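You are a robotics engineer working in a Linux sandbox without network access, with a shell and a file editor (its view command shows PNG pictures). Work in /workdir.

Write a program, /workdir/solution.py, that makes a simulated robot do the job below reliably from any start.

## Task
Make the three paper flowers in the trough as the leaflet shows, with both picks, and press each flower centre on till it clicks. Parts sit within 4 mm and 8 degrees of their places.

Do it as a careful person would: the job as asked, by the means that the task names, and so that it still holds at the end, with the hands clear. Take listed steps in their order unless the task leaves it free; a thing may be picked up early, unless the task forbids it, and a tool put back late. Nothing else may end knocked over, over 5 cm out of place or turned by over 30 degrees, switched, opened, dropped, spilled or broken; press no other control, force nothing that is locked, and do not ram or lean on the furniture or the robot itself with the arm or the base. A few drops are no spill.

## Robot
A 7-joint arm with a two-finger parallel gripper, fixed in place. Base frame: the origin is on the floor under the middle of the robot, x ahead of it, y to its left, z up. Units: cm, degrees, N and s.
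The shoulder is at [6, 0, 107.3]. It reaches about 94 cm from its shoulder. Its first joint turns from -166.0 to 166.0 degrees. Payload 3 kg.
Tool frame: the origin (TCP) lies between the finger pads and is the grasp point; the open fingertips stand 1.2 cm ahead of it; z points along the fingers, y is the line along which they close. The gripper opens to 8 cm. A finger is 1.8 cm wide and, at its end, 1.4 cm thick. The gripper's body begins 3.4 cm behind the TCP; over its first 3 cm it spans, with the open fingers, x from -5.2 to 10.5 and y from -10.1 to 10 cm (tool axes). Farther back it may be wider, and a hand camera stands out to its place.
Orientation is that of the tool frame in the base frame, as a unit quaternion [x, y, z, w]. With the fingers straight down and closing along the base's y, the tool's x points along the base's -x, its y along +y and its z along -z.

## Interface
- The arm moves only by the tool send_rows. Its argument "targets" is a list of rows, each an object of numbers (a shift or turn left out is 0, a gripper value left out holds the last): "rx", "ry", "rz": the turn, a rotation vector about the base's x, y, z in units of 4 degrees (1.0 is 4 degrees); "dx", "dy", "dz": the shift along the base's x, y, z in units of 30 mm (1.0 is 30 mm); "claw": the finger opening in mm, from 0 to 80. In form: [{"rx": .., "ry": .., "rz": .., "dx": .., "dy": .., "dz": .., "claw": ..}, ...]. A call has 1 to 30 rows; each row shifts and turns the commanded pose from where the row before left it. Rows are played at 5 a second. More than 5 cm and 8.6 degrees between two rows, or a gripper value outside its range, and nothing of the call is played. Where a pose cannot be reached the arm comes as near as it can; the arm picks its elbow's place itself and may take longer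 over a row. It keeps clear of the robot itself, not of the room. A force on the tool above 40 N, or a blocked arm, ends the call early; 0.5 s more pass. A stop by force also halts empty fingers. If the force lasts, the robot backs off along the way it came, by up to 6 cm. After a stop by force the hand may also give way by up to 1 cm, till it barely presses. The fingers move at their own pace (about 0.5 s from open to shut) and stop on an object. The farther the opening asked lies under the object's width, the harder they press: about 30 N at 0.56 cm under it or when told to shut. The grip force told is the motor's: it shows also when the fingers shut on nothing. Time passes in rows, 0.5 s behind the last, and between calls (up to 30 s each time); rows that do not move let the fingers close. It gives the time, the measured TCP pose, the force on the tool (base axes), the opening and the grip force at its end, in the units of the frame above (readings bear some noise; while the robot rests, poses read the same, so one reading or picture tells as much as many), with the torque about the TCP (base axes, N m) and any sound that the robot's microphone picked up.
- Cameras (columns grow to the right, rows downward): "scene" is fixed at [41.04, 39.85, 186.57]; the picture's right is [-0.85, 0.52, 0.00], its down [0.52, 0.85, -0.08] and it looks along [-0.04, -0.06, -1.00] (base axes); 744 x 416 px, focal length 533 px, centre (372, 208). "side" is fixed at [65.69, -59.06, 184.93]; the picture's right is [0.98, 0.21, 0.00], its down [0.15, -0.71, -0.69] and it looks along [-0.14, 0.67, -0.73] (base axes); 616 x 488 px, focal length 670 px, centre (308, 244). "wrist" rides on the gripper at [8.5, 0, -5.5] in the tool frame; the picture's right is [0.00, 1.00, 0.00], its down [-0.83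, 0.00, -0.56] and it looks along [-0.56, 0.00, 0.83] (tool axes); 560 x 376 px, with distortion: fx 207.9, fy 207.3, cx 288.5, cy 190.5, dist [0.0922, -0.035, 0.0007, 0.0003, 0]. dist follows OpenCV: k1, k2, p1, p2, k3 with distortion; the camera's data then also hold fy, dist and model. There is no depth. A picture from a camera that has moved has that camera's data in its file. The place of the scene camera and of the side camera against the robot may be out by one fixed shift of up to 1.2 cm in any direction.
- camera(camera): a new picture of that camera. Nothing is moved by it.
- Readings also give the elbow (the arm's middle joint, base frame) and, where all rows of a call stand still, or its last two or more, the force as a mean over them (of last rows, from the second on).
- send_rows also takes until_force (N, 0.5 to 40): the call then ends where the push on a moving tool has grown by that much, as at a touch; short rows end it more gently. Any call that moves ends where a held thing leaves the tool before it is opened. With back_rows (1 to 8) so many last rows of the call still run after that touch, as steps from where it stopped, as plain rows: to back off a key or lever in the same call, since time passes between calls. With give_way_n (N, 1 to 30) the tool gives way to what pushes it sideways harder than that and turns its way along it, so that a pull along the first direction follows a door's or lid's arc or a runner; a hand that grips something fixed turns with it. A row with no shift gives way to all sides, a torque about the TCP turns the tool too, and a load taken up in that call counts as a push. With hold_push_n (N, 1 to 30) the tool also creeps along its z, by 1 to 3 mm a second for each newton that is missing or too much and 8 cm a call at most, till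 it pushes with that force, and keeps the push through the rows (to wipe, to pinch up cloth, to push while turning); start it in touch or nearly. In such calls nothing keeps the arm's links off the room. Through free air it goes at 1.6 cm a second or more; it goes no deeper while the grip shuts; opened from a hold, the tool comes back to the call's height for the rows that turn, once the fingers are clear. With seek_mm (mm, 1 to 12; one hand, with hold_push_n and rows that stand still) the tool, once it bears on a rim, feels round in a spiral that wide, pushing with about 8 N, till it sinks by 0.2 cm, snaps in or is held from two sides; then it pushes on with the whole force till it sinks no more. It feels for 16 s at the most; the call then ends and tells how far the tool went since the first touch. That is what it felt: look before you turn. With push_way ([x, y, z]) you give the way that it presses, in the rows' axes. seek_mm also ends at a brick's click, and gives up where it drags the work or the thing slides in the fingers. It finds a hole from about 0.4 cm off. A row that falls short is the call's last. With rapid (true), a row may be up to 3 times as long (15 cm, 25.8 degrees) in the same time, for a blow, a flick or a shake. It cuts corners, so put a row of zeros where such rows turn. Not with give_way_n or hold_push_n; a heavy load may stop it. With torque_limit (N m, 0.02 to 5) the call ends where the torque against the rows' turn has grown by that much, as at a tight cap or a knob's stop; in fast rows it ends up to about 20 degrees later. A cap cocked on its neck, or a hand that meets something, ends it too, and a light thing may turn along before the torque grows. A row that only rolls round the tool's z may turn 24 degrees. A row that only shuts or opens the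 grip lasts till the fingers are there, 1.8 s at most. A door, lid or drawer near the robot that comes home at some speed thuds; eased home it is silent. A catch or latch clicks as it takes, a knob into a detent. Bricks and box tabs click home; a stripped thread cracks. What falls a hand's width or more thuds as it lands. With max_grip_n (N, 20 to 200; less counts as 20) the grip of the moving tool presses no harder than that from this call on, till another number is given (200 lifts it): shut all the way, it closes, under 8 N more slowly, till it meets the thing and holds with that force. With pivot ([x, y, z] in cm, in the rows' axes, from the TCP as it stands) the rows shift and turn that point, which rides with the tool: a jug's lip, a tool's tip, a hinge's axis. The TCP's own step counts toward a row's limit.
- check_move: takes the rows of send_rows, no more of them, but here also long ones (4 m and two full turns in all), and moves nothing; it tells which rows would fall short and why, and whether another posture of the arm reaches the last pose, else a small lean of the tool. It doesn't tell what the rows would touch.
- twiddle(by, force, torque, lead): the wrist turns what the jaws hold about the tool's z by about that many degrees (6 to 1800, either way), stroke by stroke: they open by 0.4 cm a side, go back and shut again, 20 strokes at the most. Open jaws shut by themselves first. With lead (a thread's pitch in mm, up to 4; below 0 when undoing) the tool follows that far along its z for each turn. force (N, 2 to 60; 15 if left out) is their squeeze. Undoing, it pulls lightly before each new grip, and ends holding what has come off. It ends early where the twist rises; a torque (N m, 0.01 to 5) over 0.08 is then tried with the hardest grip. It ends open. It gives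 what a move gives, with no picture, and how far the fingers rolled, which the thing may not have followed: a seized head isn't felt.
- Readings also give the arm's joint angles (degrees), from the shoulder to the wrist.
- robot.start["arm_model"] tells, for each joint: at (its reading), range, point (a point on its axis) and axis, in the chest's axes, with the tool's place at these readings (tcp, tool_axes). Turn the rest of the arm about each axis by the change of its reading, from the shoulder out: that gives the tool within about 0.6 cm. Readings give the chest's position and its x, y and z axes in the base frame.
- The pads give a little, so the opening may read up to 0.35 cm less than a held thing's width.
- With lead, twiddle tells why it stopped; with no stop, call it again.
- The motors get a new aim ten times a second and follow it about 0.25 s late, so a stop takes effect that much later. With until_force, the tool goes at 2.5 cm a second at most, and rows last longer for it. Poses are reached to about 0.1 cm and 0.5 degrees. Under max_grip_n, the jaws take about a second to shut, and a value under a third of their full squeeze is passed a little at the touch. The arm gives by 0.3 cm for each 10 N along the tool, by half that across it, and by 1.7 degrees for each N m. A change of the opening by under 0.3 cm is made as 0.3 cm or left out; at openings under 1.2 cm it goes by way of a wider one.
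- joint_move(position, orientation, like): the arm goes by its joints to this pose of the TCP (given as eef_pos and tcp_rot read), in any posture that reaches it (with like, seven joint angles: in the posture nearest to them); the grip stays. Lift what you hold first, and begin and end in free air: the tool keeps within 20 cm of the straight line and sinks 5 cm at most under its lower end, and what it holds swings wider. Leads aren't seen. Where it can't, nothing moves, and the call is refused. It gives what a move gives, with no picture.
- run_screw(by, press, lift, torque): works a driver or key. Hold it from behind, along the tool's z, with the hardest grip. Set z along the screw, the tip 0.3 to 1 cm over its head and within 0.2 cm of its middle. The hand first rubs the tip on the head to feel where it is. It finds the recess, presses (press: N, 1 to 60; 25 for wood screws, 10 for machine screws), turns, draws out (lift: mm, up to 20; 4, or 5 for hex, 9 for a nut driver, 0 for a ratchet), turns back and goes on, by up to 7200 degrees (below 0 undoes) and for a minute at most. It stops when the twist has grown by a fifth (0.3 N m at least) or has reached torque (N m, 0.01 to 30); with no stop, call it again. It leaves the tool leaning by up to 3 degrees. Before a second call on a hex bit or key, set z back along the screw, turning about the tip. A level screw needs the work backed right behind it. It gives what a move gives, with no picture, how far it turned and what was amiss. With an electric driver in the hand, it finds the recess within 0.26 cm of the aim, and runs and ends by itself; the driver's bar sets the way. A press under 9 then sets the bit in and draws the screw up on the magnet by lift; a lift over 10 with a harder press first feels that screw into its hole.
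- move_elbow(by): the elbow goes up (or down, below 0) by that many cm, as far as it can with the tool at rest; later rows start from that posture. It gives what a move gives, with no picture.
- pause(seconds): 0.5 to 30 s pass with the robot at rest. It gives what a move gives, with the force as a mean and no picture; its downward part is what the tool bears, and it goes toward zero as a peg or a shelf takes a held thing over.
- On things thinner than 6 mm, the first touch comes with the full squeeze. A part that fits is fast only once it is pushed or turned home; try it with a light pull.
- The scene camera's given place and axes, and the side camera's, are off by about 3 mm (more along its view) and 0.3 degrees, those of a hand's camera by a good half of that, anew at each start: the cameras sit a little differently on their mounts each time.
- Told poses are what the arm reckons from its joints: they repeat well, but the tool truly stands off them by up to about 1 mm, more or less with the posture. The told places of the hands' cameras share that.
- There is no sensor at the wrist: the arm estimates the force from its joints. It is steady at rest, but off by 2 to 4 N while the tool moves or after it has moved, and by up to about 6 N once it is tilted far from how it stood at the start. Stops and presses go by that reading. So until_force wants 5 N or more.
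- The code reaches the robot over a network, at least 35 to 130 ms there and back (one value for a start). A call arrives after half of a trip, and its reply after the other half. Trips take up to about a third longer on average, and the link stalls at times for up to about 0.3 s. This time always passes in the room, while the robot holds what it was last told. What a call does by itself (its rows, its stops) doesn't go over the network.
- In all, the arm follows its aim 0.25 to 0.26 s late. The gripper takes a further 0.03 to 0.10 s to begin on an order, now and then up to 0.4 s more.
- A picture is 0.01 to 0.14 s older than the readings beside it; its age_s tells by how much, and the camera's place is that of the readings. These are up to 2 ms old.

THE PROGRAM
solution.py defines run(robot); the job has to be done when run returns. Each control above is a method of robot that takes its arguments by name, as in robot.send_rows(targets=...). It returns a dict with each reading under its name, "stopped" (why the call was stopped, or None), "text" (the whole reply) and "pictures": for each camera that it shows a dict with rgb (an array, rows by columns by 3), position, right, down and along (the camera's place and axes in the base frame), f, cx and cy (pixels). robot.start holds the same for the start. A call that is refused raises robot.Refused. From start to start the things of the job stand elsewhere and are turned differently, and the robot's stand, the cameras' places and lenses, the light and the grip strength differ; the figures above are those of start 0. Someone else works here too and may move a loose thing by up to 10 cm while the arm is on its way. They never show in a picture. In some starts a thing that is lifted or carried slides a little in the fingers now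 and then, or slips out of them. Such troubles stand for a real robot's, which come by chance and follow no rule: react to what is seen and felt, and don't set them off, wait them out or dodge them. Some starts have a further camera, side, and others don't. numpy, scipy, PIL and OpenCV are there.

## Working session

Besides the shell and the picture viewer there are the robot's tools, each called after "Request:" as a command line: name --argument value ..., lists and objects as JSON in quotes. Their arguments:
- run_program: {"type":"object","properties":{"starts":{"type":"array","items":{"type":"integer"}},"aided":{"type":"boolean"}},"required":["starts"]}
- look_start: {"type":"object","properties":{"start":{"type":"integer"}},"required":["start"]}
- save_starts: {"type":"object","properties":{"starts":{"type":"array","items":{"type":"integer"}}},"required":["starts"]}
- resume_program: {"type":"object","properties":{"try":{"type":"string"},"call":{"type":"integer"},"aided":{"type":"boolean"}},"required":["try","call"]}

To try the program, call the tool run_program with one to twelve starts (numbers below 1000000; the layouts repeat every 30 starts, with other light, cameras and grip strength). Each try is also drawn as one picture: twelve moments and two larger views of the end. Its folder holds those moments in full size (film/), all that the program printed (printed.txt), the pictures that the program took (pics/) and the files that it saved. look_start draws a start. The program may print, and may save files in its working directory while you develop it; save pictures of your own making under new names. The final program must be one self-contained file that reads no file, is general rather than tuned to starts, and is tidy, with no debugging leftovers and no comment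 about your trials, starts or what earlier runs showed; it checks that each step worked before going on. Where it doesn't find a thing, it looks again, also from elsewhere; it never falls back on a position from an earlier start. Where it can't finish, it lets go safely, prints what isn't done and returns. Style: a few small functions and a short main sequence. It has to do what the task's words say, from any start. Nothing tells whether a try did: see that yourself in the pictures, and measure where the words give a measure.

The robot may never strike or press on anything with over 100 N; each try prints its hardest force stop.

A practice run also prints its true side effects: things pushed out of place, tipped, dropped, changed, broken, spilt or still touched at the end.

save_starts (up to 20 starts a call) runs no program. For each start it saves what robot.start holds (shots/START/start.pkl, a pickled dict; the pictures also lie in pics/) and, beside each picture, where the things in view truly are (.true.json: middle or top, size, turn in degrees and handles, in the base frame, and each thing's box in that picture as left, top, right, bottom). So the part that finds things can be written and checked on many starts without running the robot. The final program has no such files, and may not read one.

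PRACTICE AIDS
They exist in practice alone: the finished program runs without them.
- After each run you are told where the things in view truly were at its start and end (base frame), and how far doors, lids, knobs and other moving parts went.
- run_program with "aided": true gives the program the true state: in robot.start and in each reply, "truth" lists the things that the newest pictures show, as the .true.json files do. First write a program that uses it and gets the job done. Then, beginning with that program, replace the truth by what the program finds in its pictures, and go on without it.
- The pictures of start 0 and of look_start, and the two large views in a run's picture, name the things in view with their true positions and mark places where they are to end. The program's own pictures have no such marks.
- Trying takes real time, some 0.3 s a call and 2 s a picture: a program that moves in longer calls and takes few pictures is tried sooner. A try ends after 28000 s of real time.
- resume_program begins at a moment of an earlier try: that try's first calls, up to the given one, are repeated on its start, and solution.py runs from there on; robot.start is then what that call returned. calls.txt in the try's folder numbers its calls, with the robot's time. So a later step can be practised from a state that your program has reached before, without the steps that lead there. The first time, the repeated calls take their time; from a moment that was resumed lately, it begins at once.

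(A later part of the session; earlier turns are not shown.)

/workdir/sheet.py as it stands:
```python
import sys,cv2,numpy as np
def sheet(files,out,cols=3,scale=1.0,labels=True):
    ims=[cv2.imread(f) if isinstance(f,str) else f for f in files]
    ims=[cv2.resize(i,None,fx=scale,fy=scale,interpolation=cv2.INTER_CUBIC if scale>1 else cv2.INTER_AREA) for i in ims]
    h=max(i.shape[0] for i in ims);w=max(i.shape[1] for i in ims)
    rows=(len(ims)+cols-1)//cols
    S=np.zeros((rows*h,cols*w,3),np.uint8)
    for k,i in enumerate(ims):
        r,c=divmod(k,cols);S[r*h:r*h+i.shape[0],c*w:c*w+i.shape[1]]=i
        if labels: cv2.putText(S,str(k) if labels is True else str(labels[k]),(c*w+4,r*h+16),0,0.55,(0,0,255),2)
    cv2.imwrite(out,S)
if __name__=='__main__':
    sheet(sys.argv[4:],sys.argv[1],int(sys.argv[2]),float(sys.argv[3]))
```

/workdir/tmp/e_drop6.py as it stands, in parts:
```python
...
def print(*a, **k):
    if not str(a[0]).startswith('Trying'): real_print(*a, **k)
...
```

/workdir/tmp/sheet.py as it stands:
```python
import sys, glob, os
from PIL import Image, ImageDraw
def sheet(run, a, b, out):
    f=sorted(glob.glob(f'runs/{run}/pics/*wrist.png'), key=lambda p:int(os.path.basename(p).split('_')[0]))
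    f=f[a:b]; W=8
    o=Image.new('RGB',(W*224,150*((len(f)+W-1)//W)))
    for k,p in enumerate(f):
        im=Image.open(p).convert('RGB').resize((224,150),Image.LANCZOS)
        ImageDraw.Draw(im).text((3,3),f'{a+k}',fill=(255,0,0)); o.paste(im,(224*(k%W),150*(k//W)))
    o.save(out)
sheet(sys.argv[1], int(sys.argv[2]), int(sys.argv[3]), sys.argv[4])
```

View /workdir/tmp/s1.png

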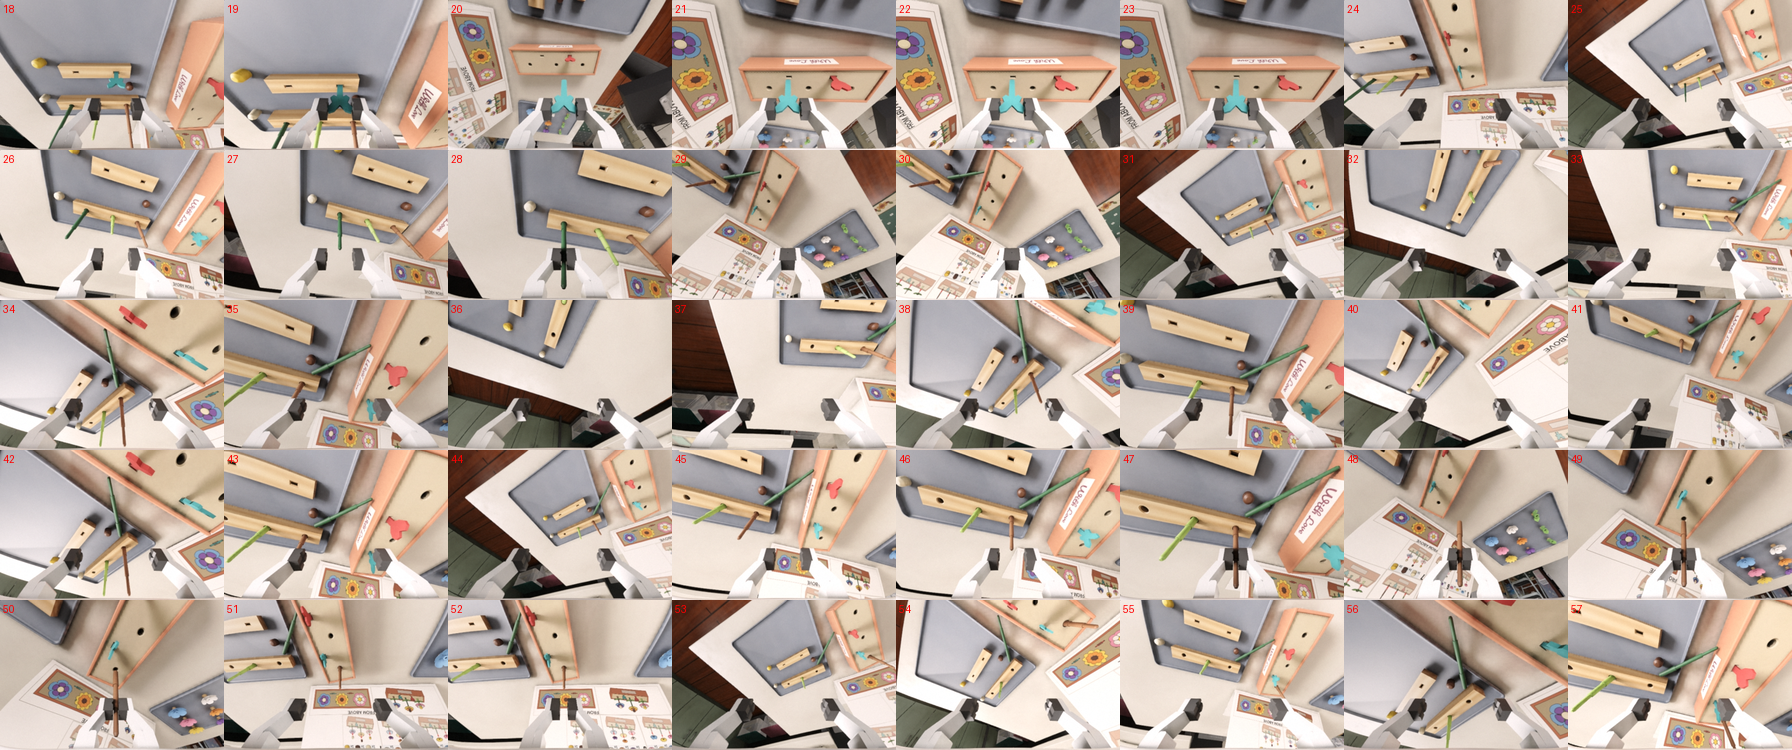

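View /workdir/tmp/s2.png

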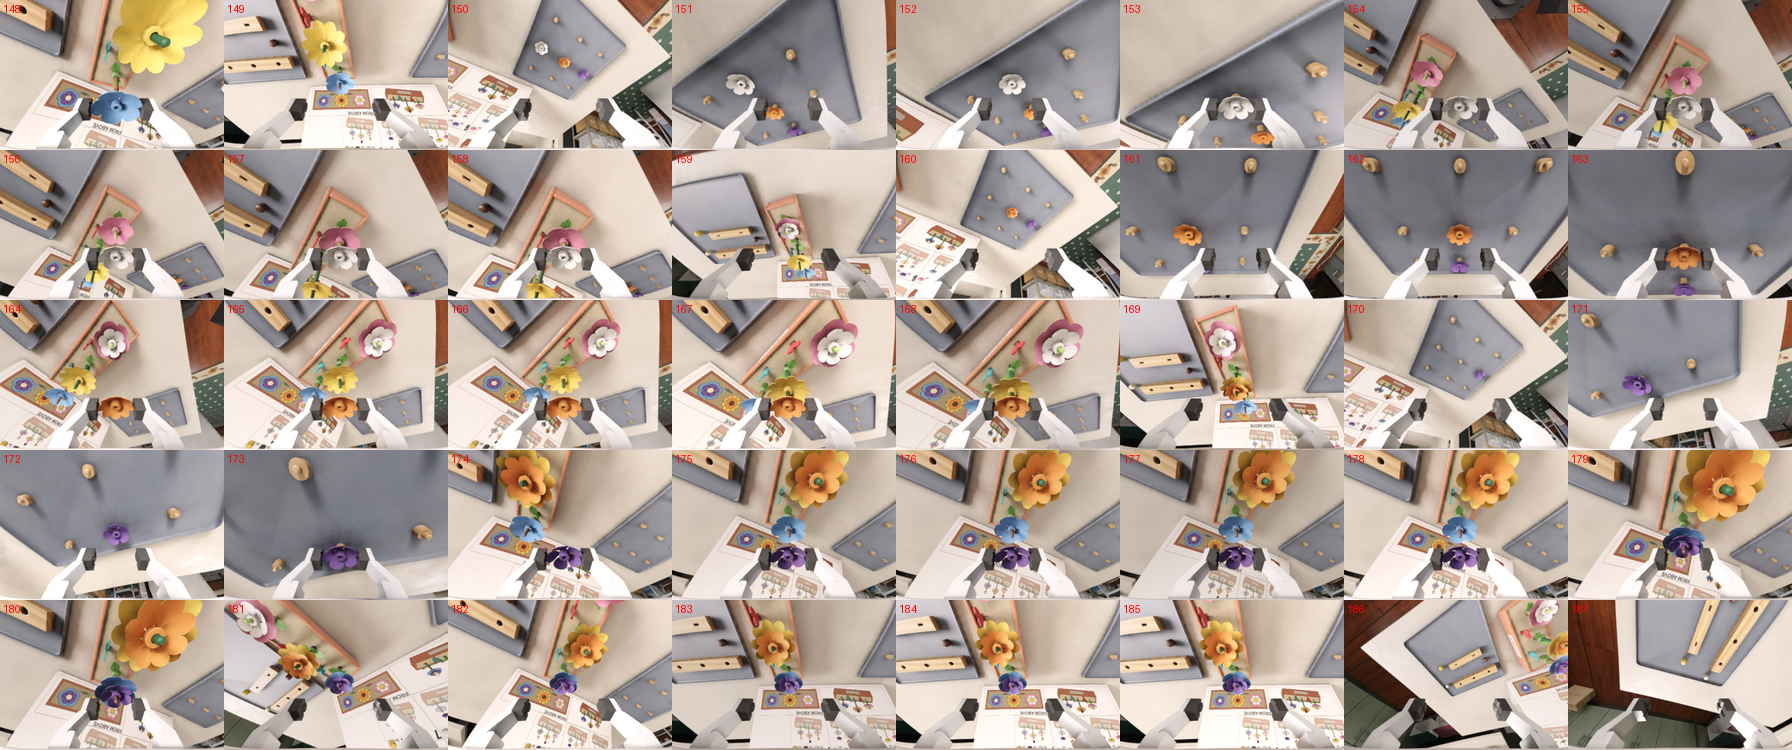

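View /workdir/tmp/s3.png

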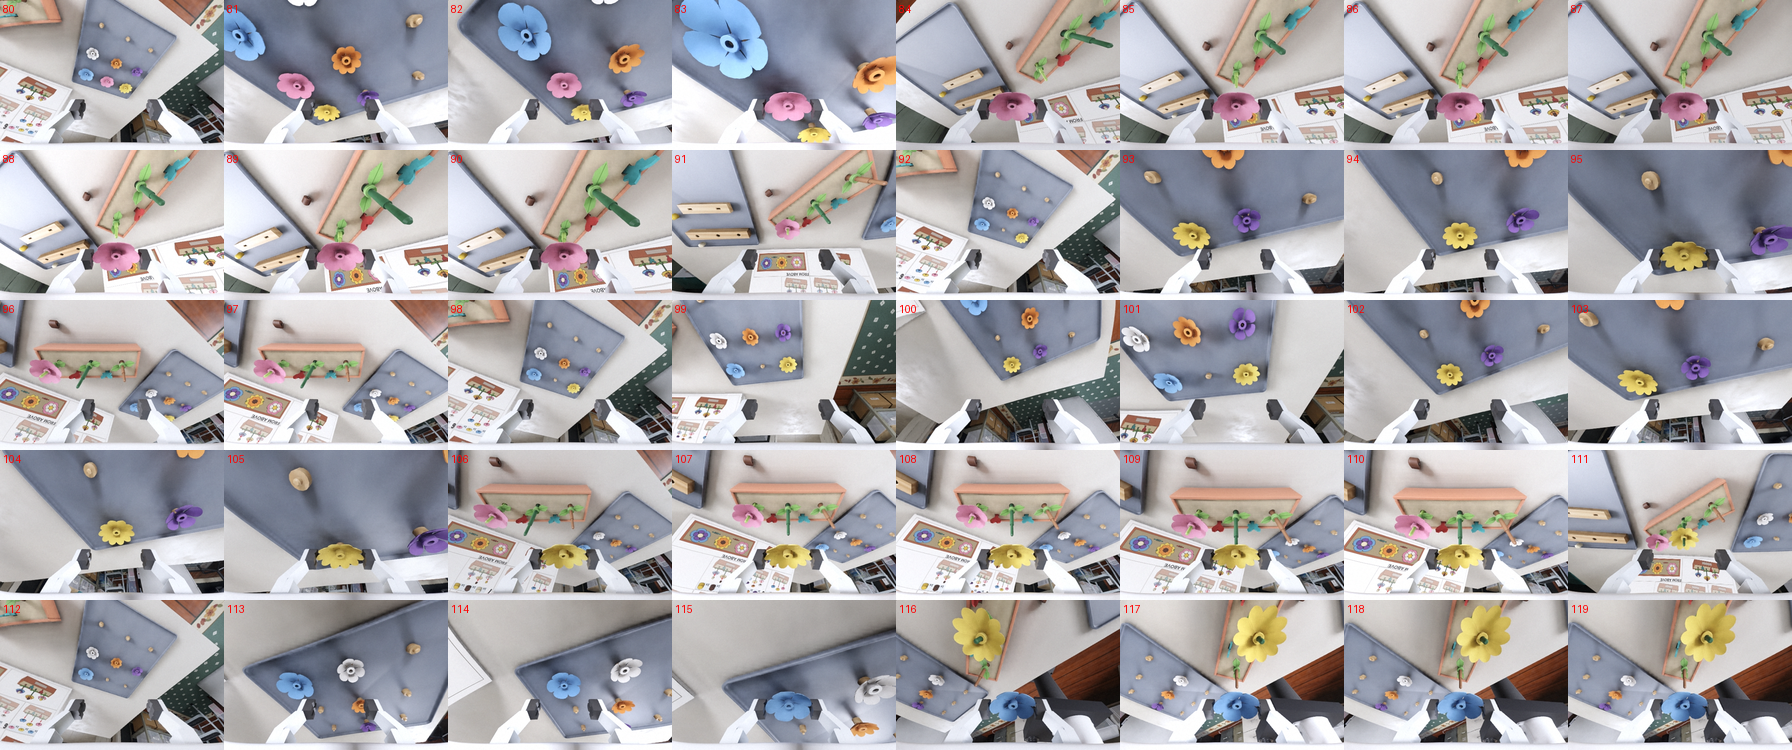

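Request:
run_program --starts '[303,304,305,306,308,309,310,311,312,314,316,319]' --aided false

```text
start 303: the program ran to its end; ended at 1174 s after 1124 calls; force stops 0; side effects: none; picture: runs/083_start303/film.png
truly, at the start (base frame, cm): flower trough middle [53.8, 40.3, 77.4], turned 171.0 degrees; short stem middle [77.0, 22.0, 79.9], turned -46.0 degrees; leaf pair middle [31.0, 46.7, 76.7], turned -55.0 degrees; large petal ring middle [37.5, 65.0, 76.9], turned -45.0 degrees; small petal ring middle [37.1, 52.6, 76.8], turned -45.0 degrees; long stem middle [81.5, 17.3, 81.4], turned -46.0 degrees; leaf pair middle [25.0, 52.7, 76.7], turned -40.0 degrees; large petal ring middle [31.5, 71.1, 76.9], turned -45.0 degrees; small petal ring middle [31.1, 58.7, 76.8], turned -45.0 degrees; medium stem middle [72.5, 26.6, 80.6], turned -46.0 degrees; leaf pair middle [19.1, 58.8, 76.7], turned -25.0 degrees; large petal ring middle [43.5, 58.9, 76.9], turned -45.0 degrees; small petal ring middle [25.2, 64.7, 76.8], turned -45.0 degrees; heart pick middle [73.0, 13.2, 78.3], turned -46.0 degrees; butterfly pick middle [67.7, 18.6, 78.3], turned -46.0 degrees; flower centre middle [90.7, 11.9, 75.8], turned -64.0 degrees
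truly, at the end (base frame, cm): flower trough middle [53.8, 40.3, 77.4], turned 171.0 degrees; short stem middle [61.1, 38.5, 81.5], turned -68.0 degrees; leaf pair middle [61.0, 38.5, 81.5], turned 11.0 degrees; large petal ring middle [61.1, 38.5, 83.9], turned -129.0 degrees; small petal ring middle [61.1, 38.6, 84.7], turned -129.0 degrees; long stem middle [53.7, 39.7, 83.0], turned -8.0 degrees; leaf pair middle [46.3, 40.9, 81.5], turned -169.0 degrees; large petal ring middle [53.7, 39.7, 86.9], turned -81.0 degrees; small petal ring middle [53.7, 39.8, 87.7], turned -55.0 degrees; medium stem middle [46.3, 40.9, 82.2], turned 4.0 degrees; leaf pair middle [53.7, 39.7, 81.5], turned -168.0 degrees; large petal ring middle [46.3, 40.8, 85.4], turned -45.0 degrees; small petal ring middle [46.4, 40.9, 86.2], turned -44.0 degrees; heart pick middle [57.8, 41.7, 79.9], turned -9.0 degrees; butterfly pick middle [50.4, 42.9, 79.9], turned -7.0 degrees; flower centre middle [61.1, 38.5, 85.9], turned 3.0 degrees

start 304: the program ran to its end; ended at 1003 s after 763 calls; force stops 0; side effects: none; picture: runs/083_start304/film.png
truly, at the start (base frame, cm): flower trough middle [51.1, 31.4, 77.4], turned 161.0 degrees; short stem middle [82.5, 19.7, 79.9], turned -44.0 degrees; leaf pair middle [28.3, 45.5, 76.7], turned -60.0 degrees; large petal ring middle [36.2, 63.3, 76.9], turned -50.0 degrees; small petal ring middle [34.8, 51.0, 76.8], turned -50.0 degrees; long stem middle [87.2, 15.2, 81.4], turned -44.0 degrees; leaf pair middle [22.8, 51.9, 76.7], turned -45.0 degrees; large petal ring middle [30.6, 69.7, 76.9], turned -50.0 degrees; small petal ring middle [29.3, 57.4, 76.8], turned -50.0 degrees; medium stem middle [77.9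, 24.2, 80.6], turned -44.0 degrees; leaf pair middle [17.3, 58.4, 76.7], turned -30.0 degrees; large petal ring middle [41.7, 56.7, 76.9], turned -50.0 degrees; small petal ring middle [23.8, 63.9, 76.8], turned -50.0 degrees; heart pick middle [78.8, 10.8, 78.3], turned -44.0 degrees; butterfly pick middle [73.4, 16.0, 78.3], turned -44.0 degrees; flower centre middle [77.9, 5.3, 76.3], turned 41.0 degrees
truly, at the end (base frame, cm): flower trough middle [51.1, 31.4, 77.4], turned 161.0 degrees; short stem middle [58.0, 28.3, 81.5], turned -50.0 degrees; leaf pair middle [50.9, 30.8, 81.5], turned -179.0 degrees; large petal ring middle [58.0, 28.4, 83.9], turned -139.0 degrees; small petal ring middle [58.0, 28.4, 84.7], turned -140.0 degrees; long stem middle [50.9, 30.8, 83.0], turned -5.0 degrees; leaf pair middle [58.0, 28.3, 81.5], turned 1.0 degrees; large petal ring middle [50.9, 30.8, 86.9], turned -54.0 degrees; small petal ring middle [50.9, 30.8, 87.7], turned -63.0 degrees; medium stem middle [43.8, 33.3, 82.2], turned -5.0 degrees; leaf pair middle [43.9, 33.2, 81.5], turned -179.0 degrees; large petal ring middle [43.8, 33.2, 85.4], turned -56.0 degrees; small petal ring middle [43.9, 33.3, 86.2], turned -56.0 degrees; heart pick middle [55.3, 32.0, 79.9], turned -19.0 degrees; butterfly pick middle [48.2, 34.5, 79.9], turned -19.0 degrees; flower centre middle [58.0, 28.3, 85.9], turned 42.0 degrees

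start 305: the program ran to its end; ended at 896 s after 731 calls; force stops 0; side effects: none; picture: runs/083_start305/film.png
truly, at the start (base frame, cm): flower trough middle [46.4, 41.6, 77.4], turned 22.0 degrees; short stem middle [77.4, 29.1, 79.9], turned -48.0 degrees; leaf pair middle [25.1, 57.6, 76.7], turned -57.0 degrees; large petal ring middle [32.2, 75.8, 76.9], turned -47.0 degrees; small petal ring middle [31.3, 63.4, 76.8], turned -47.0 degrees; long stem middle [81.8, 24.3, 81.4], turned -48.0 degrees; leaf pair middle [19.3, 63.9, 76.7], turned -42.0 degrees; large petal ring middle [26.4, 82.0, 76.9], turned -47.0 degrees; small petal ring middle [25.6, 69.7, 76.8], turned -47.0 degrees; medium stem middle [73.1, 33.9, 80.6], turned -48.0 degrees; leaf pair middle [13.5, 70.1, 76.7], turned -27.0 degrees; large petal ring middle [38.0, 69.5, 76.9], turned -47.0 degrees; small petal ring middle [19.8, 75.8, 76.8], turned -47.0 degrees; heart pick middle [73.1, 20.5, 78.3], turned -48.0 degrees; butterfly pick middle [68.0, 26.1, 78.3], turned -48.0 degrees; flower centre middle [76.1, 23.4, 76.3], turned 110.0 degrees
truly, at the end (base frame, cm): flower trough middle [46.4, 41.6, 77.4], turned 22.0 degrees; short stem middle [39.2, 39.3, 81.5], turned -84.0 degrees; leaf pair middle [39.2, 39.3, 81.5], turned -137.0 degrees; large petal ring middle [39.2, 39.3, 83.9], turned -98.0 degrees; small petal ring middle [39.3, 39.3, 84.7], turned -98.0 degrees; long stem middle [46.2, 42.2, 83.0], turned -26.0 degrees; leaf pair middle [46.2, 42.2, 81.5], turned -137.0 degrees; large petal ring middle [46.2, 42.2, 86.9], turned -49.0 degrees; small petal ring middle [46.2, 42.2, 87.7], turned -112.0 degrees; medium stem middle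 [53.1, 45.0, 82.2], turned -51.0 degrees; leaf pair middle [53.1, 45.0, 81.5], turned -137.0 degrees; large petal ring middle [53.1, 44.9, 85.4], turned -122.0 degrees; small petal ring middle [53.1, 45.0, 86.2], turned -121.0 degrees; heart pick middle [43.7, 38.3, 79.9], turned 22.0 degrees; butterfly pick middle [50.7, 41.2, 79.9], turned 22.0 degrees; flower centre middle [39.2, 39.3, 85.9], turned 148.0 degrees

start 306: the program ran to its end; ended at 1309 s after 1238 calls; force stops 0; side effects: none; picture: runs/083_start306/film.png
truly, at the start (base frame, cm): flower trough middle [45.9, 35.0, 77.4], turned -126.0 degrees; short stem middle [73.6, 26.2, 79.9], turned -45.0 degrees; leaf pair middle [26.5, 47.8, 76.7], turned -58.0 degrees; large petal ring middle [33.8, 65.9, 76.9], turned -48.0 degrees; small petal ring middle [32.8, 53.5, 76.8], turned -48.0 degrees; long stem middle [78.2, 21.6, 81.4], turned -45.0 degrees; leaf pair middle [20.8, 54.2, 76.7], turned -43.0 degrees; large petal ring middle [28.1, 72.2, 76.9], turned -48.0 degrees; small petal ring middle [27.1, 59.9, 76.8], turned -48.0 degrees; medium stem middle [69.0, 30.8, 80.6], turned -45.0 degrees; leaf pair middle [15.1, 60.5, 76.7], turned -28.0 degrees; large petal ring middle [39.6, 59.5, 76.9], turned -48.0 degrees; small petal ring middle [21.5, 66.1, 76.8], turned -48.0 degrees; heart pick middle [69.7, 17.4, 78.3], turned -45.0 degrees; butterfly pick middle [64.4, 22.7, 78.3], turned -45.0 degrees; flower centre middle [81.4, 14.9, 76.3], turned -170.0 degrees
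truly, at the end (base frame, cm): flower trough middle [45.9, 35.0, 77.4], turned -126.0 degrees; short stem middle [50.8, 40.7, 81.5], turned -21.0 degrees; leaf pair middle [50.8, 40.7, 81.5], turned -104.0 degrees; large petal ring middle [50.8, 40.7, 83.9], turned -126.0 degrees; small petal ring middle [50.8, 40.7, 84.7], turned -67.0 degrees; long stem middle [46.4, 34.7, 83.0], turned -95.0 degrees; leaf pair middle [46.4, 34.7, 81.5], turned -106.0 degrees; large petal ring middle [46.4, 34.7, 86.9], turned -90.0 degrees; small petal ring middle [46.4, 34.7, 87.7], turned -81.0 degrees; medium stem middle [41.9, 28.6, 82.2], turned -35.0 degrees; leaf pair middle [41.9, 28.6, 81.5], turned -106.0 degrees; large petal ring middle [41.9, 28.6, 85.4], turned -126.0 degrees; small petal ring middle [41.9, 28.5, 86.2], turned -54.0 degrees; heart pick middle [46.5, 39.2, 79.9], turned 54.0 degrees; butterfly pick middle [42.0, 33.2, 79.9], turned 54.0 degrees; flower centre middle [50.8, 40.7, 85.9], turned 8.0 degrees
Trying again: the dark green stem is not in the hand
Trying again: the yellow centre is not in the hand

start 308: the program ran to its end; ended at 1000 s after 829 calls; force stops 0; side effects: none; picture: runs/083_start308/film.png
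truly, at the start (base frame, cm): flower trough middle [46.5, 32.7, 77.4], turned -154.0 degrees; short stem middle [69.2, 23.0, 79.9], turned -44.0 degrees; leaf pair middle [23.4, 43.3, 76.7], turned -61.0 degrees; large petal ring middle [31.5, 61.0, 76.9], turned -51.0 degrees; small petal ring middle [30.0, 48.7, 76.8], turned -51.0 degrees; long stem middle [73.9, 18.5, 81.4], turned -44.0 degrees; leaf pair middle [18.0, 49.8, 76.7], turned -46.0 degrees; large petal ring middle [26.1, 67.5, 76.9], turned -51.0 degrees; small petal ring middle [24.6, 55.2, 76.8], turned -51.0 degrees; medium stem middle [64.6, 27.6, 80.6], turned -44.0 degrees; leaf pair middle [12.6, 56.4, 76.7], turned -31.0 degrees; large petal ring middle [37.0, 54.3, 76.9], turned -51.0 degrees; small petal ring middle [19.2, 61.8, 76.8], turned -51.0 degrees; heart pick middle [65.5, 14.1, 78.3], turned -44.0 degrees; butterfly pick middle [60.1, 19.3, 78.3], turned -44.0 degrees; flower centre middle [75.6, 22.7, 76.3], turned -177.0 degrees
truly, at the end (base frame, cm): flower trough middle [46.5, 32.7, 77.4], turned -154.0 degrees; short stem middle [53.5, 35.4, 81.5], turned -36.0 degrees; leaf pair middle [53.5, 35.4, 81.5], turned -132.0 degrees; large petal ring middle [53.6, 35.5, 83.9], turned -94.0 degrees; small petal ring middle [53.6, 35.5, 84.7], turned -94.0 degrees; long stem middle [46.8, 32.2, 83.0], turned -24.0 degrees; leaf pair middle [40.0, 28.9, 81.5], turned -134.0 degrees; large petal ring middle [46.8, 32.2, 86.9], turned -117.0 degrees; small petal ring middle [46.8, 32.2, 87.7], turned -108.0 degrees; medium stem middle [40.1, 28.9, 82.2], turned -10.0 degrees; leaf pair middle [46.8, 32.1, 81.5], turned -133.0 degrees; large petal ring middle [40.0, 28.9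, 85.4], turned -155.0 degrees; small petal ring middle [40.1, 28.8, 86.2], turned -82.0 degrees; heart pick middle [49.1, 36.1, 79.9], turned 26.0 degrees; butterfly pick middle [42.3, 32.9, 79.9], turned 26.0 degrees; flower centre middle [53.6, 35.4, 85.9], turned -136.0 degrees

start 309: the program ran to its end; ended at 1042 s after 836 calls; force stops 0; side effects: none; picture: runs/083_start309/film.png
truly, at the start (base frame, cm): flower trough middle [56.1, 28.0, 77.4], turned 70.0 degrees; short stem middle [82.1, 20.1, 79.9], turned -49.0 degrees; leaf pair middle [28.3, 45.1, 76.7], turned -63.0 degrees; large petal ring middle [37.3, 62.4, 76.9], turned -53.0 degrees; small petal ring middle [35.1, 50.2, 76.8], turned -53.0 degrees; long stem middle [86.3, 15.3, 81.4], turned -49.0 degrees; leaf pair middle [23.2, 51.9, 76.7], turned -48.0 degrees; large petal ring middle [32.2, 69.2, 76.9], turned -53.0 degrees; small petal ring middle [30.1, 57.0, 76.8], turned -53.0 degrees; medium stem middle [77.8, 25.0, 80.6], turned -49.0 degrees; leaf pair middle [18.2, 58.8, 76.7], turned -33.0 degrees; large petal ring middle [42.4, 55.5, 76.9], turned -53.0 degrees; small petal ring middle [25.0, 63.8, 76.8], turned -53.0 degrees; heart pick middle [77.6, 11.6, 78.3], turned -49.0 degrees; butterfly pick middle [72.7, 17.2, 78.3], turned -49.0 degrees; flower centre middle [82.6, 10.1, 76.3], turned -92.0 degrees
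truly, at the end (base frame, cm): flower trough middle [56.1, 28.0, 77.4], turned 70.0 degrees; short stem middle [53.0, 21.2, 81.5], turned -20.0 degrees; leaf pair middle [53.0, 21.2, 81.5], turned -91.0 degrees; large petal ring middle [53.1, 21.2, 83.9], turned -110.0 degrees; small petal ring middle [53.0, 21.2, 84.7], turned -109.0 degrees; long stem middle [55.6, 28.2, 83.0], turned -37.0 degrees; leaf pair middle [55.6, 28.2, 81.5], turned -90.0 degrees; large petal ring middle [55.6, 28.2, 86.9], turned -111.0 degrees; small petal ring middle [55.6, 28.2, 87.7], turned -108.0 degrees; medium stem middle [58.1, 35.3, 82.2], turned -5.0 degrees; leaf pair middle [58.1, 35.3, 81.5], turned -90.0 degrees; large petal ring middle [58.1, 35.3, 85.4], turned -73.0 degrees; small petal ring middle [58.1, 35.3, 86.2], turned -72.0 degrees; heart pick middle [56.8, 23.8, 79.9], turned -108.0 degrees; butterfly pick middle [59.3, 30.9, 79.9], turned 70.0 degrees; flower centre middle [53.0, 21.2, 85.9], turned -31.0 degrees

start 310: the program ran to its end; ended at 1352 s after 1408 calls; force stops 0; side effects: none; picture: runs/083_start310/film.png
truly, at the start (base frame, cm): flower trough middle [56.4, 33.7, 77.4], turned 180.0 degrees; short stem middle [83.3, 24.7, 79.9], turned -38.0 degrees; leaf pair middle [35.8, 48.3, 76.7], turned -47.0 degrees; large petal ring middle [39.5, 67.3, 76.9], turned -37.0 degrees; small petal ring middle [40.9, 55.0, 76.8], turned -37.0 degrees; long stem middle [88.5, 20.7, 81.4], turned -38.0 degrees; leaf pair middle [29.0, 53.4, 76.7], turned -32.0 degrees; large petal ring middle [32.7, 72.5, 76.9], turned -37.0 degrees; small petal ring middle [34.1, 60.2, 76.8], turned -37.0 degrees; medium stem middle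 [78.2, 28.7, 80.6], turned -38.0 degrees; leaf pair middle [22.2, 58.5, 76.7], turned -17.0 degrees; large petal ring middle [46.4, 62.2, 76.9], turned -37.0 degrees; small petal ring middle [27.4, 65.2, 76.8], turned -37.0 degrees; heart pick middle [80.6, 15.5, 78.3], turned -38.0 degrees; butterfly pick middle [74.7, 20.1, 78.3], turned -38.0 degrees; flower centre middle [75.6, 14.6, 76.3], turned -79.0 degrees
truly, at the end (base frame, cm): flower trough middle [56.4, 33.7, 77.4], turned 180.0 degrees; short stem middle [63.9, 33.0, 81.5], turned -32.0 degrees; leaf pair middle [63.9, 33.0, 81.5], turned -158.0 degrees; large petal ring middle [63.9, 33.0, 83.9], turned -121.0 degrees; small petal ring middle [63.9, 33.0, 84.7], turned -122.0 degrees; long stem middle [56.4, 33.1, 83.0], turned 10.0 degrees; leaf pair middle [48.9, 33.1, 81.5], turned -160.0 degrees; large petal ring middle [56.4, 33.1, 86.9], turned -109.0 degrees; small petal ring middle [56.4, 33.1, 87.7], turned -45.0 degrees; medium stem middle [48.9, 33.1, 82.2], turned -49.0 degrees; leaf pair middle [56.4, 33.1, 81.5], turned -158.0 degrees; large petal ring middle [48.8, 33.1, 85.4], turned 180.0 degrees; small petal ring middle [48.9, 33.1, 86.2], turned -109.0 degrees; heart pick middle [60.1, 35.7, 79.9], turned 0.0 degrees; butterfly pick middle [52.6, 35.7, 79.9], turned 0.0 degrees; flower centre middle [63.9, 33.0, 85.9], turned -93.0 degrees
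Trying again: the brown centre is not in the hand

start 311: the program ran to its end; ended at 962 s after 810 calls; force stops 0; side effects: none; picture: runs/083_start311/film.png
truly, at the start (base frame, cm): flower trough middle [62.1, -2.7, 77.4], turned 137.0 degrees; short stem middle [70.6, -33.5, 79.9], turned -90.0 degrees; leaf pair middle [53.6, 17.1, 76.7], turned -101.0 degrees; large petal ring middle [71.3, 25.2, 76.9], turned -91.0 degrees; small petal ring middle [62.1, 16.9, 76.8], turned -91.0 degrees; long stem middle [70.6, -40.0, 81.4], turned -90.0 degrees; leaf pair middle [53.8, 25.6, 76.7], turned -86.0 degrees; large petal ring middle [71.4, 33.7, 76.9], turned -91.0 degrees; small petal ring middle [62.3, 25.4, 76.8], turned -91.0 degrees; medium stem middle [70.6, -27.0, 80.6], turned -90.0 degrees; leaf pair middle [54.0, 34.1, 76.7], turned -71.0 degrees; large petal ring middle [71.1, 16.7, 76.9], turned -91.0 degrees; small petal ring middle [62.5, 33.8, 76.8], turned -91.0 degrees; heart pick middle [61.6, -37.0, 78.3], turned -90.0 degrees; butterfly pick middle [61.6, -29.5, 78.3], turned -90.0 degrees; flower centre middle [59.2, -41.6, 76.3], turned 111.0 degrees
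truly, at the end (base frame, cm): flower trough middle [62.1, -2.7, 77.4], turned 137.0 degrees; short stem middle [67.2, -8.2, 81.5], turned -104.0 degrees; leaf pair middle [67.2, -8.2, 81.5], turned -23.0 degrees; large petal ring middle [67.2, -8.2, 83.9], turned -163.0 degrees; small petal ring middle [67.3, -8.2, 84.7], turned -161.0 degrees; long stem middle [61.7, -3.1, 83.0], turned -69.0 degrees; leaf pair middle [61.6, -3.1, 81.5], turned 157.0 degrees; large petal ring middle [61.7, -3.1, 86.9], turned -114.0 degrees; small petal ring middle [61.7, -3.1, 87.7], turned -88.0 degrees; medium stem middle [56.2, 1.9, 82.2], turned -27.0 degrees; leaf pair middle [56.1, 2.0, 81.5], turned 157.0 degrees; large petal ring middle [56.1, 2.0, 85.4], turned 138.0 degrees; small petal ring middle [56.1, 1.9, 86.2], turned -150.0 degrees; heart pick middle [66.2, -3.8, 79.9], turned -43.0 degrees; butterfly pick middle [60.7, 1.4, 79.9], turned -42.0 degrees; flower centre middle [67.2, -8.2, 85.9], turned 82.0 degrees

start 312: the program ran to its end; ended at 940 s after 745 calls; force stops 0; side effects: none; picture: runs/083_start312/film.png
truly, at the start (base frame, cm): flower trough middle [43.8, 37.0, 77.4], turned 129.0 degrees; short stem middle [72.9, 25.1, 79.9], turned -46.0 degrees; leaf pair middle [24.3, 52.0, 76.7], turned -57.0 degrees; large petal ring middle [31.4, 70.1, 76.9], turned -47.0 degrees; small petal ring middle [30.6, 57.7, 76.8], turned -47.0 degrees; long stem middle [77.4, 20.5, 81.4], turned -46.0 degrees; leaf pair middle [18.6, 58.2, 76.7], turned -42.0 degrees; large petal ring middle [25.7, 76.3, 76.9], turned -47.0 degrees; small petal ring middle [24.8, 64.0, 76.8], turned -47.0 degrees; medium stem middle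 [68.3, 29.7, 80.6], turned -46.0 degrees; leaf pair middle [12.8, 64.5, 76.7], turned -27.0 degrees; large petal ring middle [37.3, 63.8, 76.9], turned -47.0 degrees; small petal ring middle [19.1, 70.2, 76.8], turned -47.0 degrees; heart pick middle [68.9, 16.3, 78.3], turned -46.0 degrees; butterfly pick middle [63.6, 21.7, 78.3], turned -46.0 degrees; flower centre middle [72.4, 11.7, 76.3], turned -135.0 degrees
truly, at the end (base frame, cm): flower trough middle [43.8, 37.0, 77.4], turned 129.0 degrees; short stem middle [48.1, 30.8, 81.5], turned 9.0 degrees; leaf pair middle [48.1, 30.8, 81.5], turned -31.0 degrees; large petal ring middle [48.1, 30.8, 83.9], turned -51.0 degrees; small petal ring middle [48.1, 30.9, 84.7], turned -52.0 degrees; long stem middle [43.3, 36.7, 83.0], turned -21.0 degrees; leaf pair middle [43.3, 36.7, 81.5], turned -31.0 degrees; large petal ring middle [43.4, 36.7, 86.9], turned -87.0 degrees; small petal ring middle [43.4, 36.7, 87.7], turned -96.0 degrees; medium stem middle [38.6, 42.5, 82.2], turned -5.0 degrees; leaf pair middle [38.6, 42.6, 81.5], turned -31.0 degrees; large petal ring middle [38.8, 42.5, 85.4], turned -16.0 degrees; small petal ring middle [38.7, 42.5, 86.2], turned -87.0 degrees; heart pick middle [47.7, 35.4, 79.9], turned -51.0 degrees; butterfly pick middle [43.0, 41.2, 79.9], turned -51.0 degrees; flower centre middle [48.1, 30.8, 85.9], turned -171.0 degrees

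start 314: the program ran to its end; ended at 1285 s after 1700 calls; force stops 0; side effects: none; picture: runs/083_start314/film.png
truly, at the start (base frame, cm): flower trough middle [51.9, 45.1, 77.4], turned 144.0 degrees; short stem middle [77.6, 30.5, 79.9], turned -39.0 degrees; leaf pair middle [27.7, 53.0, 76.7], turned -63.0 degrees; large petal ring middle [36.4, 70.4, 76.9], turned -53.0 degrees; small petal ring middle [34.4, 58.2, 76.8], turned -53.0 degrees; long stem middle [82.7, 26.4, 81.4], turned -39.0 degrees; leaf pair middle [22.5, 59.8, 76.7], turned -48.0 degrees; large petal ring middle [31.3, 77.1, 76.9], turned -53.0 degrees; small petal ring middle [29.3, 64.9, 76.8], turned -53.0 degrees; medium stem middle [72.6, 34.6, 80.6], turned -39.0 degrees; leaf pair middle [17.4, 66.5, 76.7], turned -33.0 degrees; large petal ring middle [41.7, 63.6, 76.9], turned -53.0 degrees; small petal ring middle [24.2, 71.7, 76.8], turned -53.0 degrees; heart pick middle [74.7, 21.3, 78.3], turned -39.0 degrees; butterfly pick middle [68.9, 26.0, 78.3], turned -39.0 degrees; flower centre middle [79.3, 14.8, 76.3], turned 143.0 degrees
truly, at the end (base frame, cm): flower trough middle [51.9, 45.1, 77.4], turned 144.0 degrees; short stem middle [57.6, 40.2, 81.5], turned 23.0 degrees; leaf pair middle [57.6, 40.2, 81.5], turned -15.0 degrees; large petal ring middle [57.6, 40.2, 83.9], turned -36.0 degrees; small petal ring middle [57.6, 40.2, 84.7], turned -35.0 degrees; long stem middle [51.6, 44.6, 83.0], turned 23.0 degrees; leaf pair middle [51.6, 44.6, 81.5], turned -17.0 degrees; large petal ring middle [51.6, 44.6, 86.9], turned -71.0 degrees; small petal ring middle [51.6, 44.7, 87.7], turned -80.0 degrees; medium stem middle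 [45.5, 49.1, 82.2], turned -5.0 degrees; leaf pair middle [45.5, 49.1, 81.5], turned 164.0 degrees; large petal ring middle [45.6, 49.0, 85.4], turned -1.0 degrees; small petal ring middle [45.6, 49.0, 86.2], turned -73.0 degrees; heart pick middle [56.2, 44.5, 79.9], turned -36.0 degrees; butterfly pick middle [50.1, 49.0, 79.9], turned -37.0 degrees; flower centre middle [57.6, 40.2, 85.9], turned -175.0 degrees

start 316: the program ran to its end; ended at 894 s after 721 calls; force stops 0; side effects: none; picture: runs/083_start316/film.png
truly, at the start (base frame, cm): flower trough middle [38.4, 32.1, 77.4], turned -50.0 degrees; short stem middle [69.7, 21.6, 79.9], turned -42.0 degrees; leaf pair middle [20.4, 47.3, 76.7], turned -58.0 degrees; large petal ring middle [27.7, 65.3, 76.9], turned -48.0 degrees; small petal ring middle [26.7, 53.0, 76.8], turned -48.0 degrees; long stem middle [74.6, 17.2, 81.4], turned -42.0 degrees; leaf pair middle [14.7, 53.6, 76.7], turned -43.0 degrees; large petal ring middle [22.0, 71.6, 76.9], turned -48.0 degrees; small petal ring middle [21.0, 59.3, 76.8], turned -48.0 degrees; medium stem middle [64.9, 25.9, 80.6], turned -42.0 degrees; leaf pair middle [9.0, 59.9, 76.7], turned -28.0 degrees; large petal ring middle [33.5, 59.0, 76.9], turned -48.0 degrees; small petal ring middle [15.4, 65.5, 76.8], turned -48.0 degrees; heart pick middle [66.3, 12.5, 78.3], turned -42.0 degrees; butterfly pick middle [60.7, 17.6, 78.3], turned -42.0 degrees; flower centre middle [75.3, 20.2, 76.3], turned 112.0 degrees
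truly, at the end (base frame, cm): flower trough middle [38.4, 32.1, 77.4], turned -50.0 degrees; short stem middle [34.0, 38.3, 81.5], turned -5.0 degrees; leaf pair middle [34.0, 38.2, 81.5], turned 150.0 degrees; large petal ring middle [34.0, 38.3, 83.9], turned -50.0 degrees; small petal ring middle [34.0, 38.3, 84.7], turned -50.0 degrees; long stem middle [38.8, 32.5, 83.0], turned -5.0 degrees; leaf pair middle [38.8, 32.5, 81.5], turned -29.0 degrees; large petal ring middle [38.9, 32.6, 86.9], turned -122.0 degrees; small petal ring middle [38.9, 32.6, 87.7], turned -94.0 degrees; medium stem middle [43.6, 26.8, 82.2], turned -34.0 degrees; leaf pair middle [43.6, 26.8, 81.5], turned -30.0 degrees; large petal ring middle [43.7, 26.7, 85.4], turned -50.0 degrees; small petal ring middle [43.6, 26.8, 86.2], turned -121.0 degrees; heart pick middle [34.4, 33.7, 79.9], turned -50.0 degrees; butterfly pick middle [39.2, 28.0, 79.9], turned -50.0 degrees; flower centre middle [34.0, 38.3, 85.9], turned 166.0 degrees

start 319: the program ran to its end; ended at 939 s after 839 calls; force stops 0; side effects: none; picture: runs/083_start319/film.png
truly, at the start (base frame, cm): flower trough middle [58.3, 39.9, 77.4], turned -81.0 degrees; short stem middle [83.9, 22.6, 79.9], turned -53.0 degrees; leaf pair middle [36.6, 47.2, 76.7], turned -53.0 degrees; large petal ring middle [42.4, 65.8, 76.9], turned -43.0 degrees; small petal ring middle [42.4, 53.4, 76.8], turned -43.0 degrees; long stem middle [87.8, 17.4, 81.4], turned -53.0 degrees; leaf pair middle [30.4, 53.0, 76.7], turned -38.0 degrees; large petal ring middle [36.2, 71.6, 76.9], turned -43.0 degrees; small petal ring middle [36.2, 59.2, 76.8], turned -43.0 degrees; medium stem middle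 [79.9, 27.7, 80.6], turned -53.0 degrees; leaf pair middle [24.2, 58.9, 76.7], turned -23.0 degrees; large petal ring middle [48.7, 59.9, 76.9], turned -43.0 degrees; small petal ring middle [30.1, 65.0, 76.8], turned -43.0 degrees; heart pick middle [78.8, 14.3, 78.3], turned -53.0 degrees; butterfly pick middle [74.3, 20.3, 78.3], turned -53.0 degrees; flower centre middle [90.3, 9.4, 76.3], turned -115.0 degrees
truly, at the end (base frame, cm): flower trough middle [58.3, 39.9, 77.4], turned -81.0 degrees; short stem middle [57.7, 47.4, 81.5], turned -24.0 degrees; leaf pair middle [57.7, 47.3, 81.5], turned -61.0 degrees; large petal ring middle [57.8, 47.4, 83.9], turned -82.0 degrees; small petal ring middle [57.8, 47.4, 84.7], turned -82.0 degrees; long stem middle [58.9, 40.0, 83.0], turned -6.0 degrees; leaf pair middle [58.9, 39.9, 81.5], turned -62.0 degrees; large petal ring middle [58.9, 40.0, 86.9], turned -81.0 degrees; small petal ring middle [58.9, 40.0, 87.7], turned -36.0 degrees; medium stem middle [60.0, 32.5, 82.2], turned 9.0 degrees; leaf pair middle [60.0, 32.5, 81.5], turned -61.0 degrees; large petal ring middle [60.0, 32.5, 85.4], turned -81.0 degrees; small petal ring middle [60.1, 32.4, 86.2], turned -81.0 degrees; heart pick middle [55.8, 43.3, 79.9], turned -81.0 degrees; butterfly pick middle [56.9, 35.8, 79.9], turned -81.0 degrees; flower centre middle [57.8, 47.4, 85.9], turned -32.0 degrees
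```

```bash
cd /workdir && md5sum solution.py runs/083_start319/solution.py && python3 - <<'EOF'
from PIL import Image, ImageDraw
S=[303,304,305,306,308,309,310,311,312,314,316,319]
o=Image.new('RGB',(4*450,3*330))
for k,s in enumerate(S):
    im=Image.open(f'runs/083_start{s}/film.png').convert('RGB').crop((740,600,1180,922)).resize((450,330),Image.LANCZOS)
    ImageDraw.Draw(im).text((4,4),str(s),fill=(255,0,0))
    o.paste(im,(450*(k%4),330*(k//4)))
o.save('tmp/ends2.png')
import numpy as np
D={
303:((53.8,40.3,171),[(61.0,38.5,11),(61.1,38.5,-129),(61.1,38.6,-129)],[(53.7,39.7,-168),(53.7,39.7,-81),(53.7,39.8,-55)],[(46.3,40.9,-169),(46.3,40.8,-45),(46.4,40.9,-44)],[(57.8,41.7,-9),(50.4,42.9,-7)]),
304:((51.1,31.4,161),[(58.0,28.3,1),(58.0,28.4,-139),(58.0,28.4,-140)],[(50.9,30.8,-179),(50.9,30.8,-54),(50.9,30.8,-63)],[(43.9,33.2,-179),(43.8,33.2,-56),(43.9,33.3,-56)],[(55.3,32.0,-19),(48.2,34.5,-19)]),
305:((46.4,41.6,22),[(39.2,39.3,-137),(39.2,39.3,-98),(39.3,39.3,-98)],[(46.2,42.2,-137),(46.2,42.2,-49),(46.2,42.2,-112)],[(53.1,45.0,-137),(53.1,44.9,-122),(53.1,45.0,-121)],[(43.7,38.3,22),(50.7,41.2,22)]),
306:((45.9,35.0,-126),[(50.8,40.7,-104),(50.8,40.7,-126),(50.8,40.7,-67)],[(46.4,34.7,-106),(46.4,34.7,-90),(46.4,34.7,-81)],[(41.9,28.6,-106),(41.9,28.6,-126),(41.9,28.5,-54)],[(46.5,39.2,54),(42.0,33.2,54)]),
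308:((46.5,32.7,-154),[(53.5,35.4,-132),(53.6,35.5,-94),(53.6,35.5,-94)],[(46.8,32.1,-133),(46.8,32.2,-117),(46.8,32.2,-108)],[(40.0,28.9,-134),(40.0,28.9,-155),(40.1,28.8,-82)],[(49.1,36.1,26),(42.3,32.9,26)]),
309:((56.1,28.0,70),[(53.0,21.2,-91),(53.1,21.2,-110),(53.0,21.2,-109)],[(55.6,28.2,-90),(55.6,28.2,-111),(55.6,28.2,-108)],[(58.1,35.3,-90),(58.1,35.3,-73),(58.1,35.3,-72)],[(56.8,23.8,-108),(59.3,30.9,70)]),
310:((56.4,33.7,180),[(63.9,33.0,-158),(63.9,33.0,-121),(63.9,33.0,-122)],[(56.4,33.1,-158),(56.4,33.1,-109),(56.4,33.1,-45)],[(48.9,33.1,-160),(48.8,33.1,180),(48.9,33.1,-109)],[(60.1,35.7,0),(52.6,35.7,0)]),
311:((62.1,-2.7,137),[(67.2,-8.2,-23),(67.2,-8.2,-163),(67.3,-8.2,-161)],[(61.6,-3.1,157),(61.7,-3.1,-114),(61.7,-3.1,-88)],[(56.1,2.0,157),(56.1,2.0,138),(56.1,1.9,-150)],[(66.2,-3.8,-43),(60.7,1.4,-42)]),
312:((43.8,37.0,129),[(48.1,30.8,-31),(48.1,30.8,-51),(48.1,30.9,-52)],[(43.3,36.7,-31),(43.4,36.7,-87),(43.4,36.7,-96)],[(38.6,42.6,-31),(38.8,42.5,-16),(38.7,42.5,-87)],[(47.7,35.4,-51),(43.0,41.2,-51)]),
314:((51.9,45.1,144),[(57.6,40.2,-15),(57.6,40.2,-36),(57.6,40.2,-35)],[(51.6,44.6,-17),(51.6,44.6,-71),(51.6,44.7,-80)],[(45.5,49.1,164),(45.6,49.0,-1),(45.6,49.0,-73)],[(56.2,44.5,-36),(50.1,49.0,-37)]),
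316:((38.4,32.1,-50),[(34.0,38.2,150),(34.0,38.3,-50),(34.0,38.3,-50)],[(38.8,32.5,-29),(38.9,32.6,-122),(38.9,32.6,-94)],[(43.6,26.8,-30),(43.7,26.7,-50),(43.6,26.8,-121)],[(34.4,33.7,-50),(39.2,28.0,-50)]),
319:((58.3,39.9,-81),[(57.7,47.3,-61),(57.8,47.4,-82),(57.8,47.4,-82)],[(58.9,39.9,-62),(58.9,40.0,-81),(58.9,40.0,-36)],[(60.0,32.5,-61),(60.0,32.5,-81),(60.1,32.4,-81)],[(55.8,43.3,-81),(56.9,35.8,-81)])}
for s,(t,a,b,c,p) in D.items():
    th=np.radians(t[2]); R=np.array([[np.cos(th),-np.sin(th)],[np.sin(th),np.cos(th)]])
    goal=[((-7.5,.6),20,2),((-7.5,.6),0,6),((-7.5,.6),0,6),((0,.6),20,2),((0,.6),0,10),((0,.6),0,8),((7.5,.6),20,2),((7.5,.6),0,5),((7.5,.6),0,5),((-3.75,-2),0,2),((3.75,-2),0,2)]
    e=[];y=[]
    for (x,yy,yaw),(g,gy,n) in zip(a+b+c+p,goal):
        e.append(np.hypot(*(np.array([x,yy])-t[:2]-R@g))); k=360/n; y.append(abs((yaw-t[2]-gy+k/2)%k-k/2))
    print(s,'worst offset mm',round(10*max(e),1),'worst angle',max(y))
EOF
for s in 306 310; do echo $s $(ls runs/083_start$s/pics/*wrist.png | wc -l); done
python3 tmp/sheet.py 083_start306 20 44 tmp/s1.png; python3 tmp/sheet.py 083_start306 160 192 tmp/s2.png; python3 tmp/sheet.py 083_start310 160 208 tmp/s3.png
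python3 -c "
from PIL import Image
ims=[Image.open(f'tmp/s{k}.png') for k in (1,2)]
o=Image.new('RGB',(ims[0].width,sum(i.height for i in ims)+10)); o.paste(ims[0],(0,0)); o.paste(ims[1],(0,ims[0].height+10)); o.save('tmp/s12.png')"
```

```text
937ef9a8fffc450393d7334d941f0ff9  solution.py
937ef9a8fffc450393d7334d941f0ff9  runs/083_start319/solution.py
303 worst offset mm 1.2 worst angle 2.0
304 worst offset mm 1.1 worst angle 1.0
305 worst offset mm 0.9 worst angle 1.0
306 worst offset mm 1.1 worst angle 2.0
308 worst offset mm 1.1 worst angle 2.0
309 worst offset mm 1.4 worst angle 2.0
310 worst offset mm 1.0 worst angle 2.0
311 worst offset mm 1.4 worst angle 2.0
312 worst offset mm 1.9 worst angle 1.0
314 worst offset mm 1.2 worst angle 1.0
316 worst offset mm 1.2 worst angle 1.0
319 worst offset mm 1.9 worst angle 1.0
306 220
310 226
```

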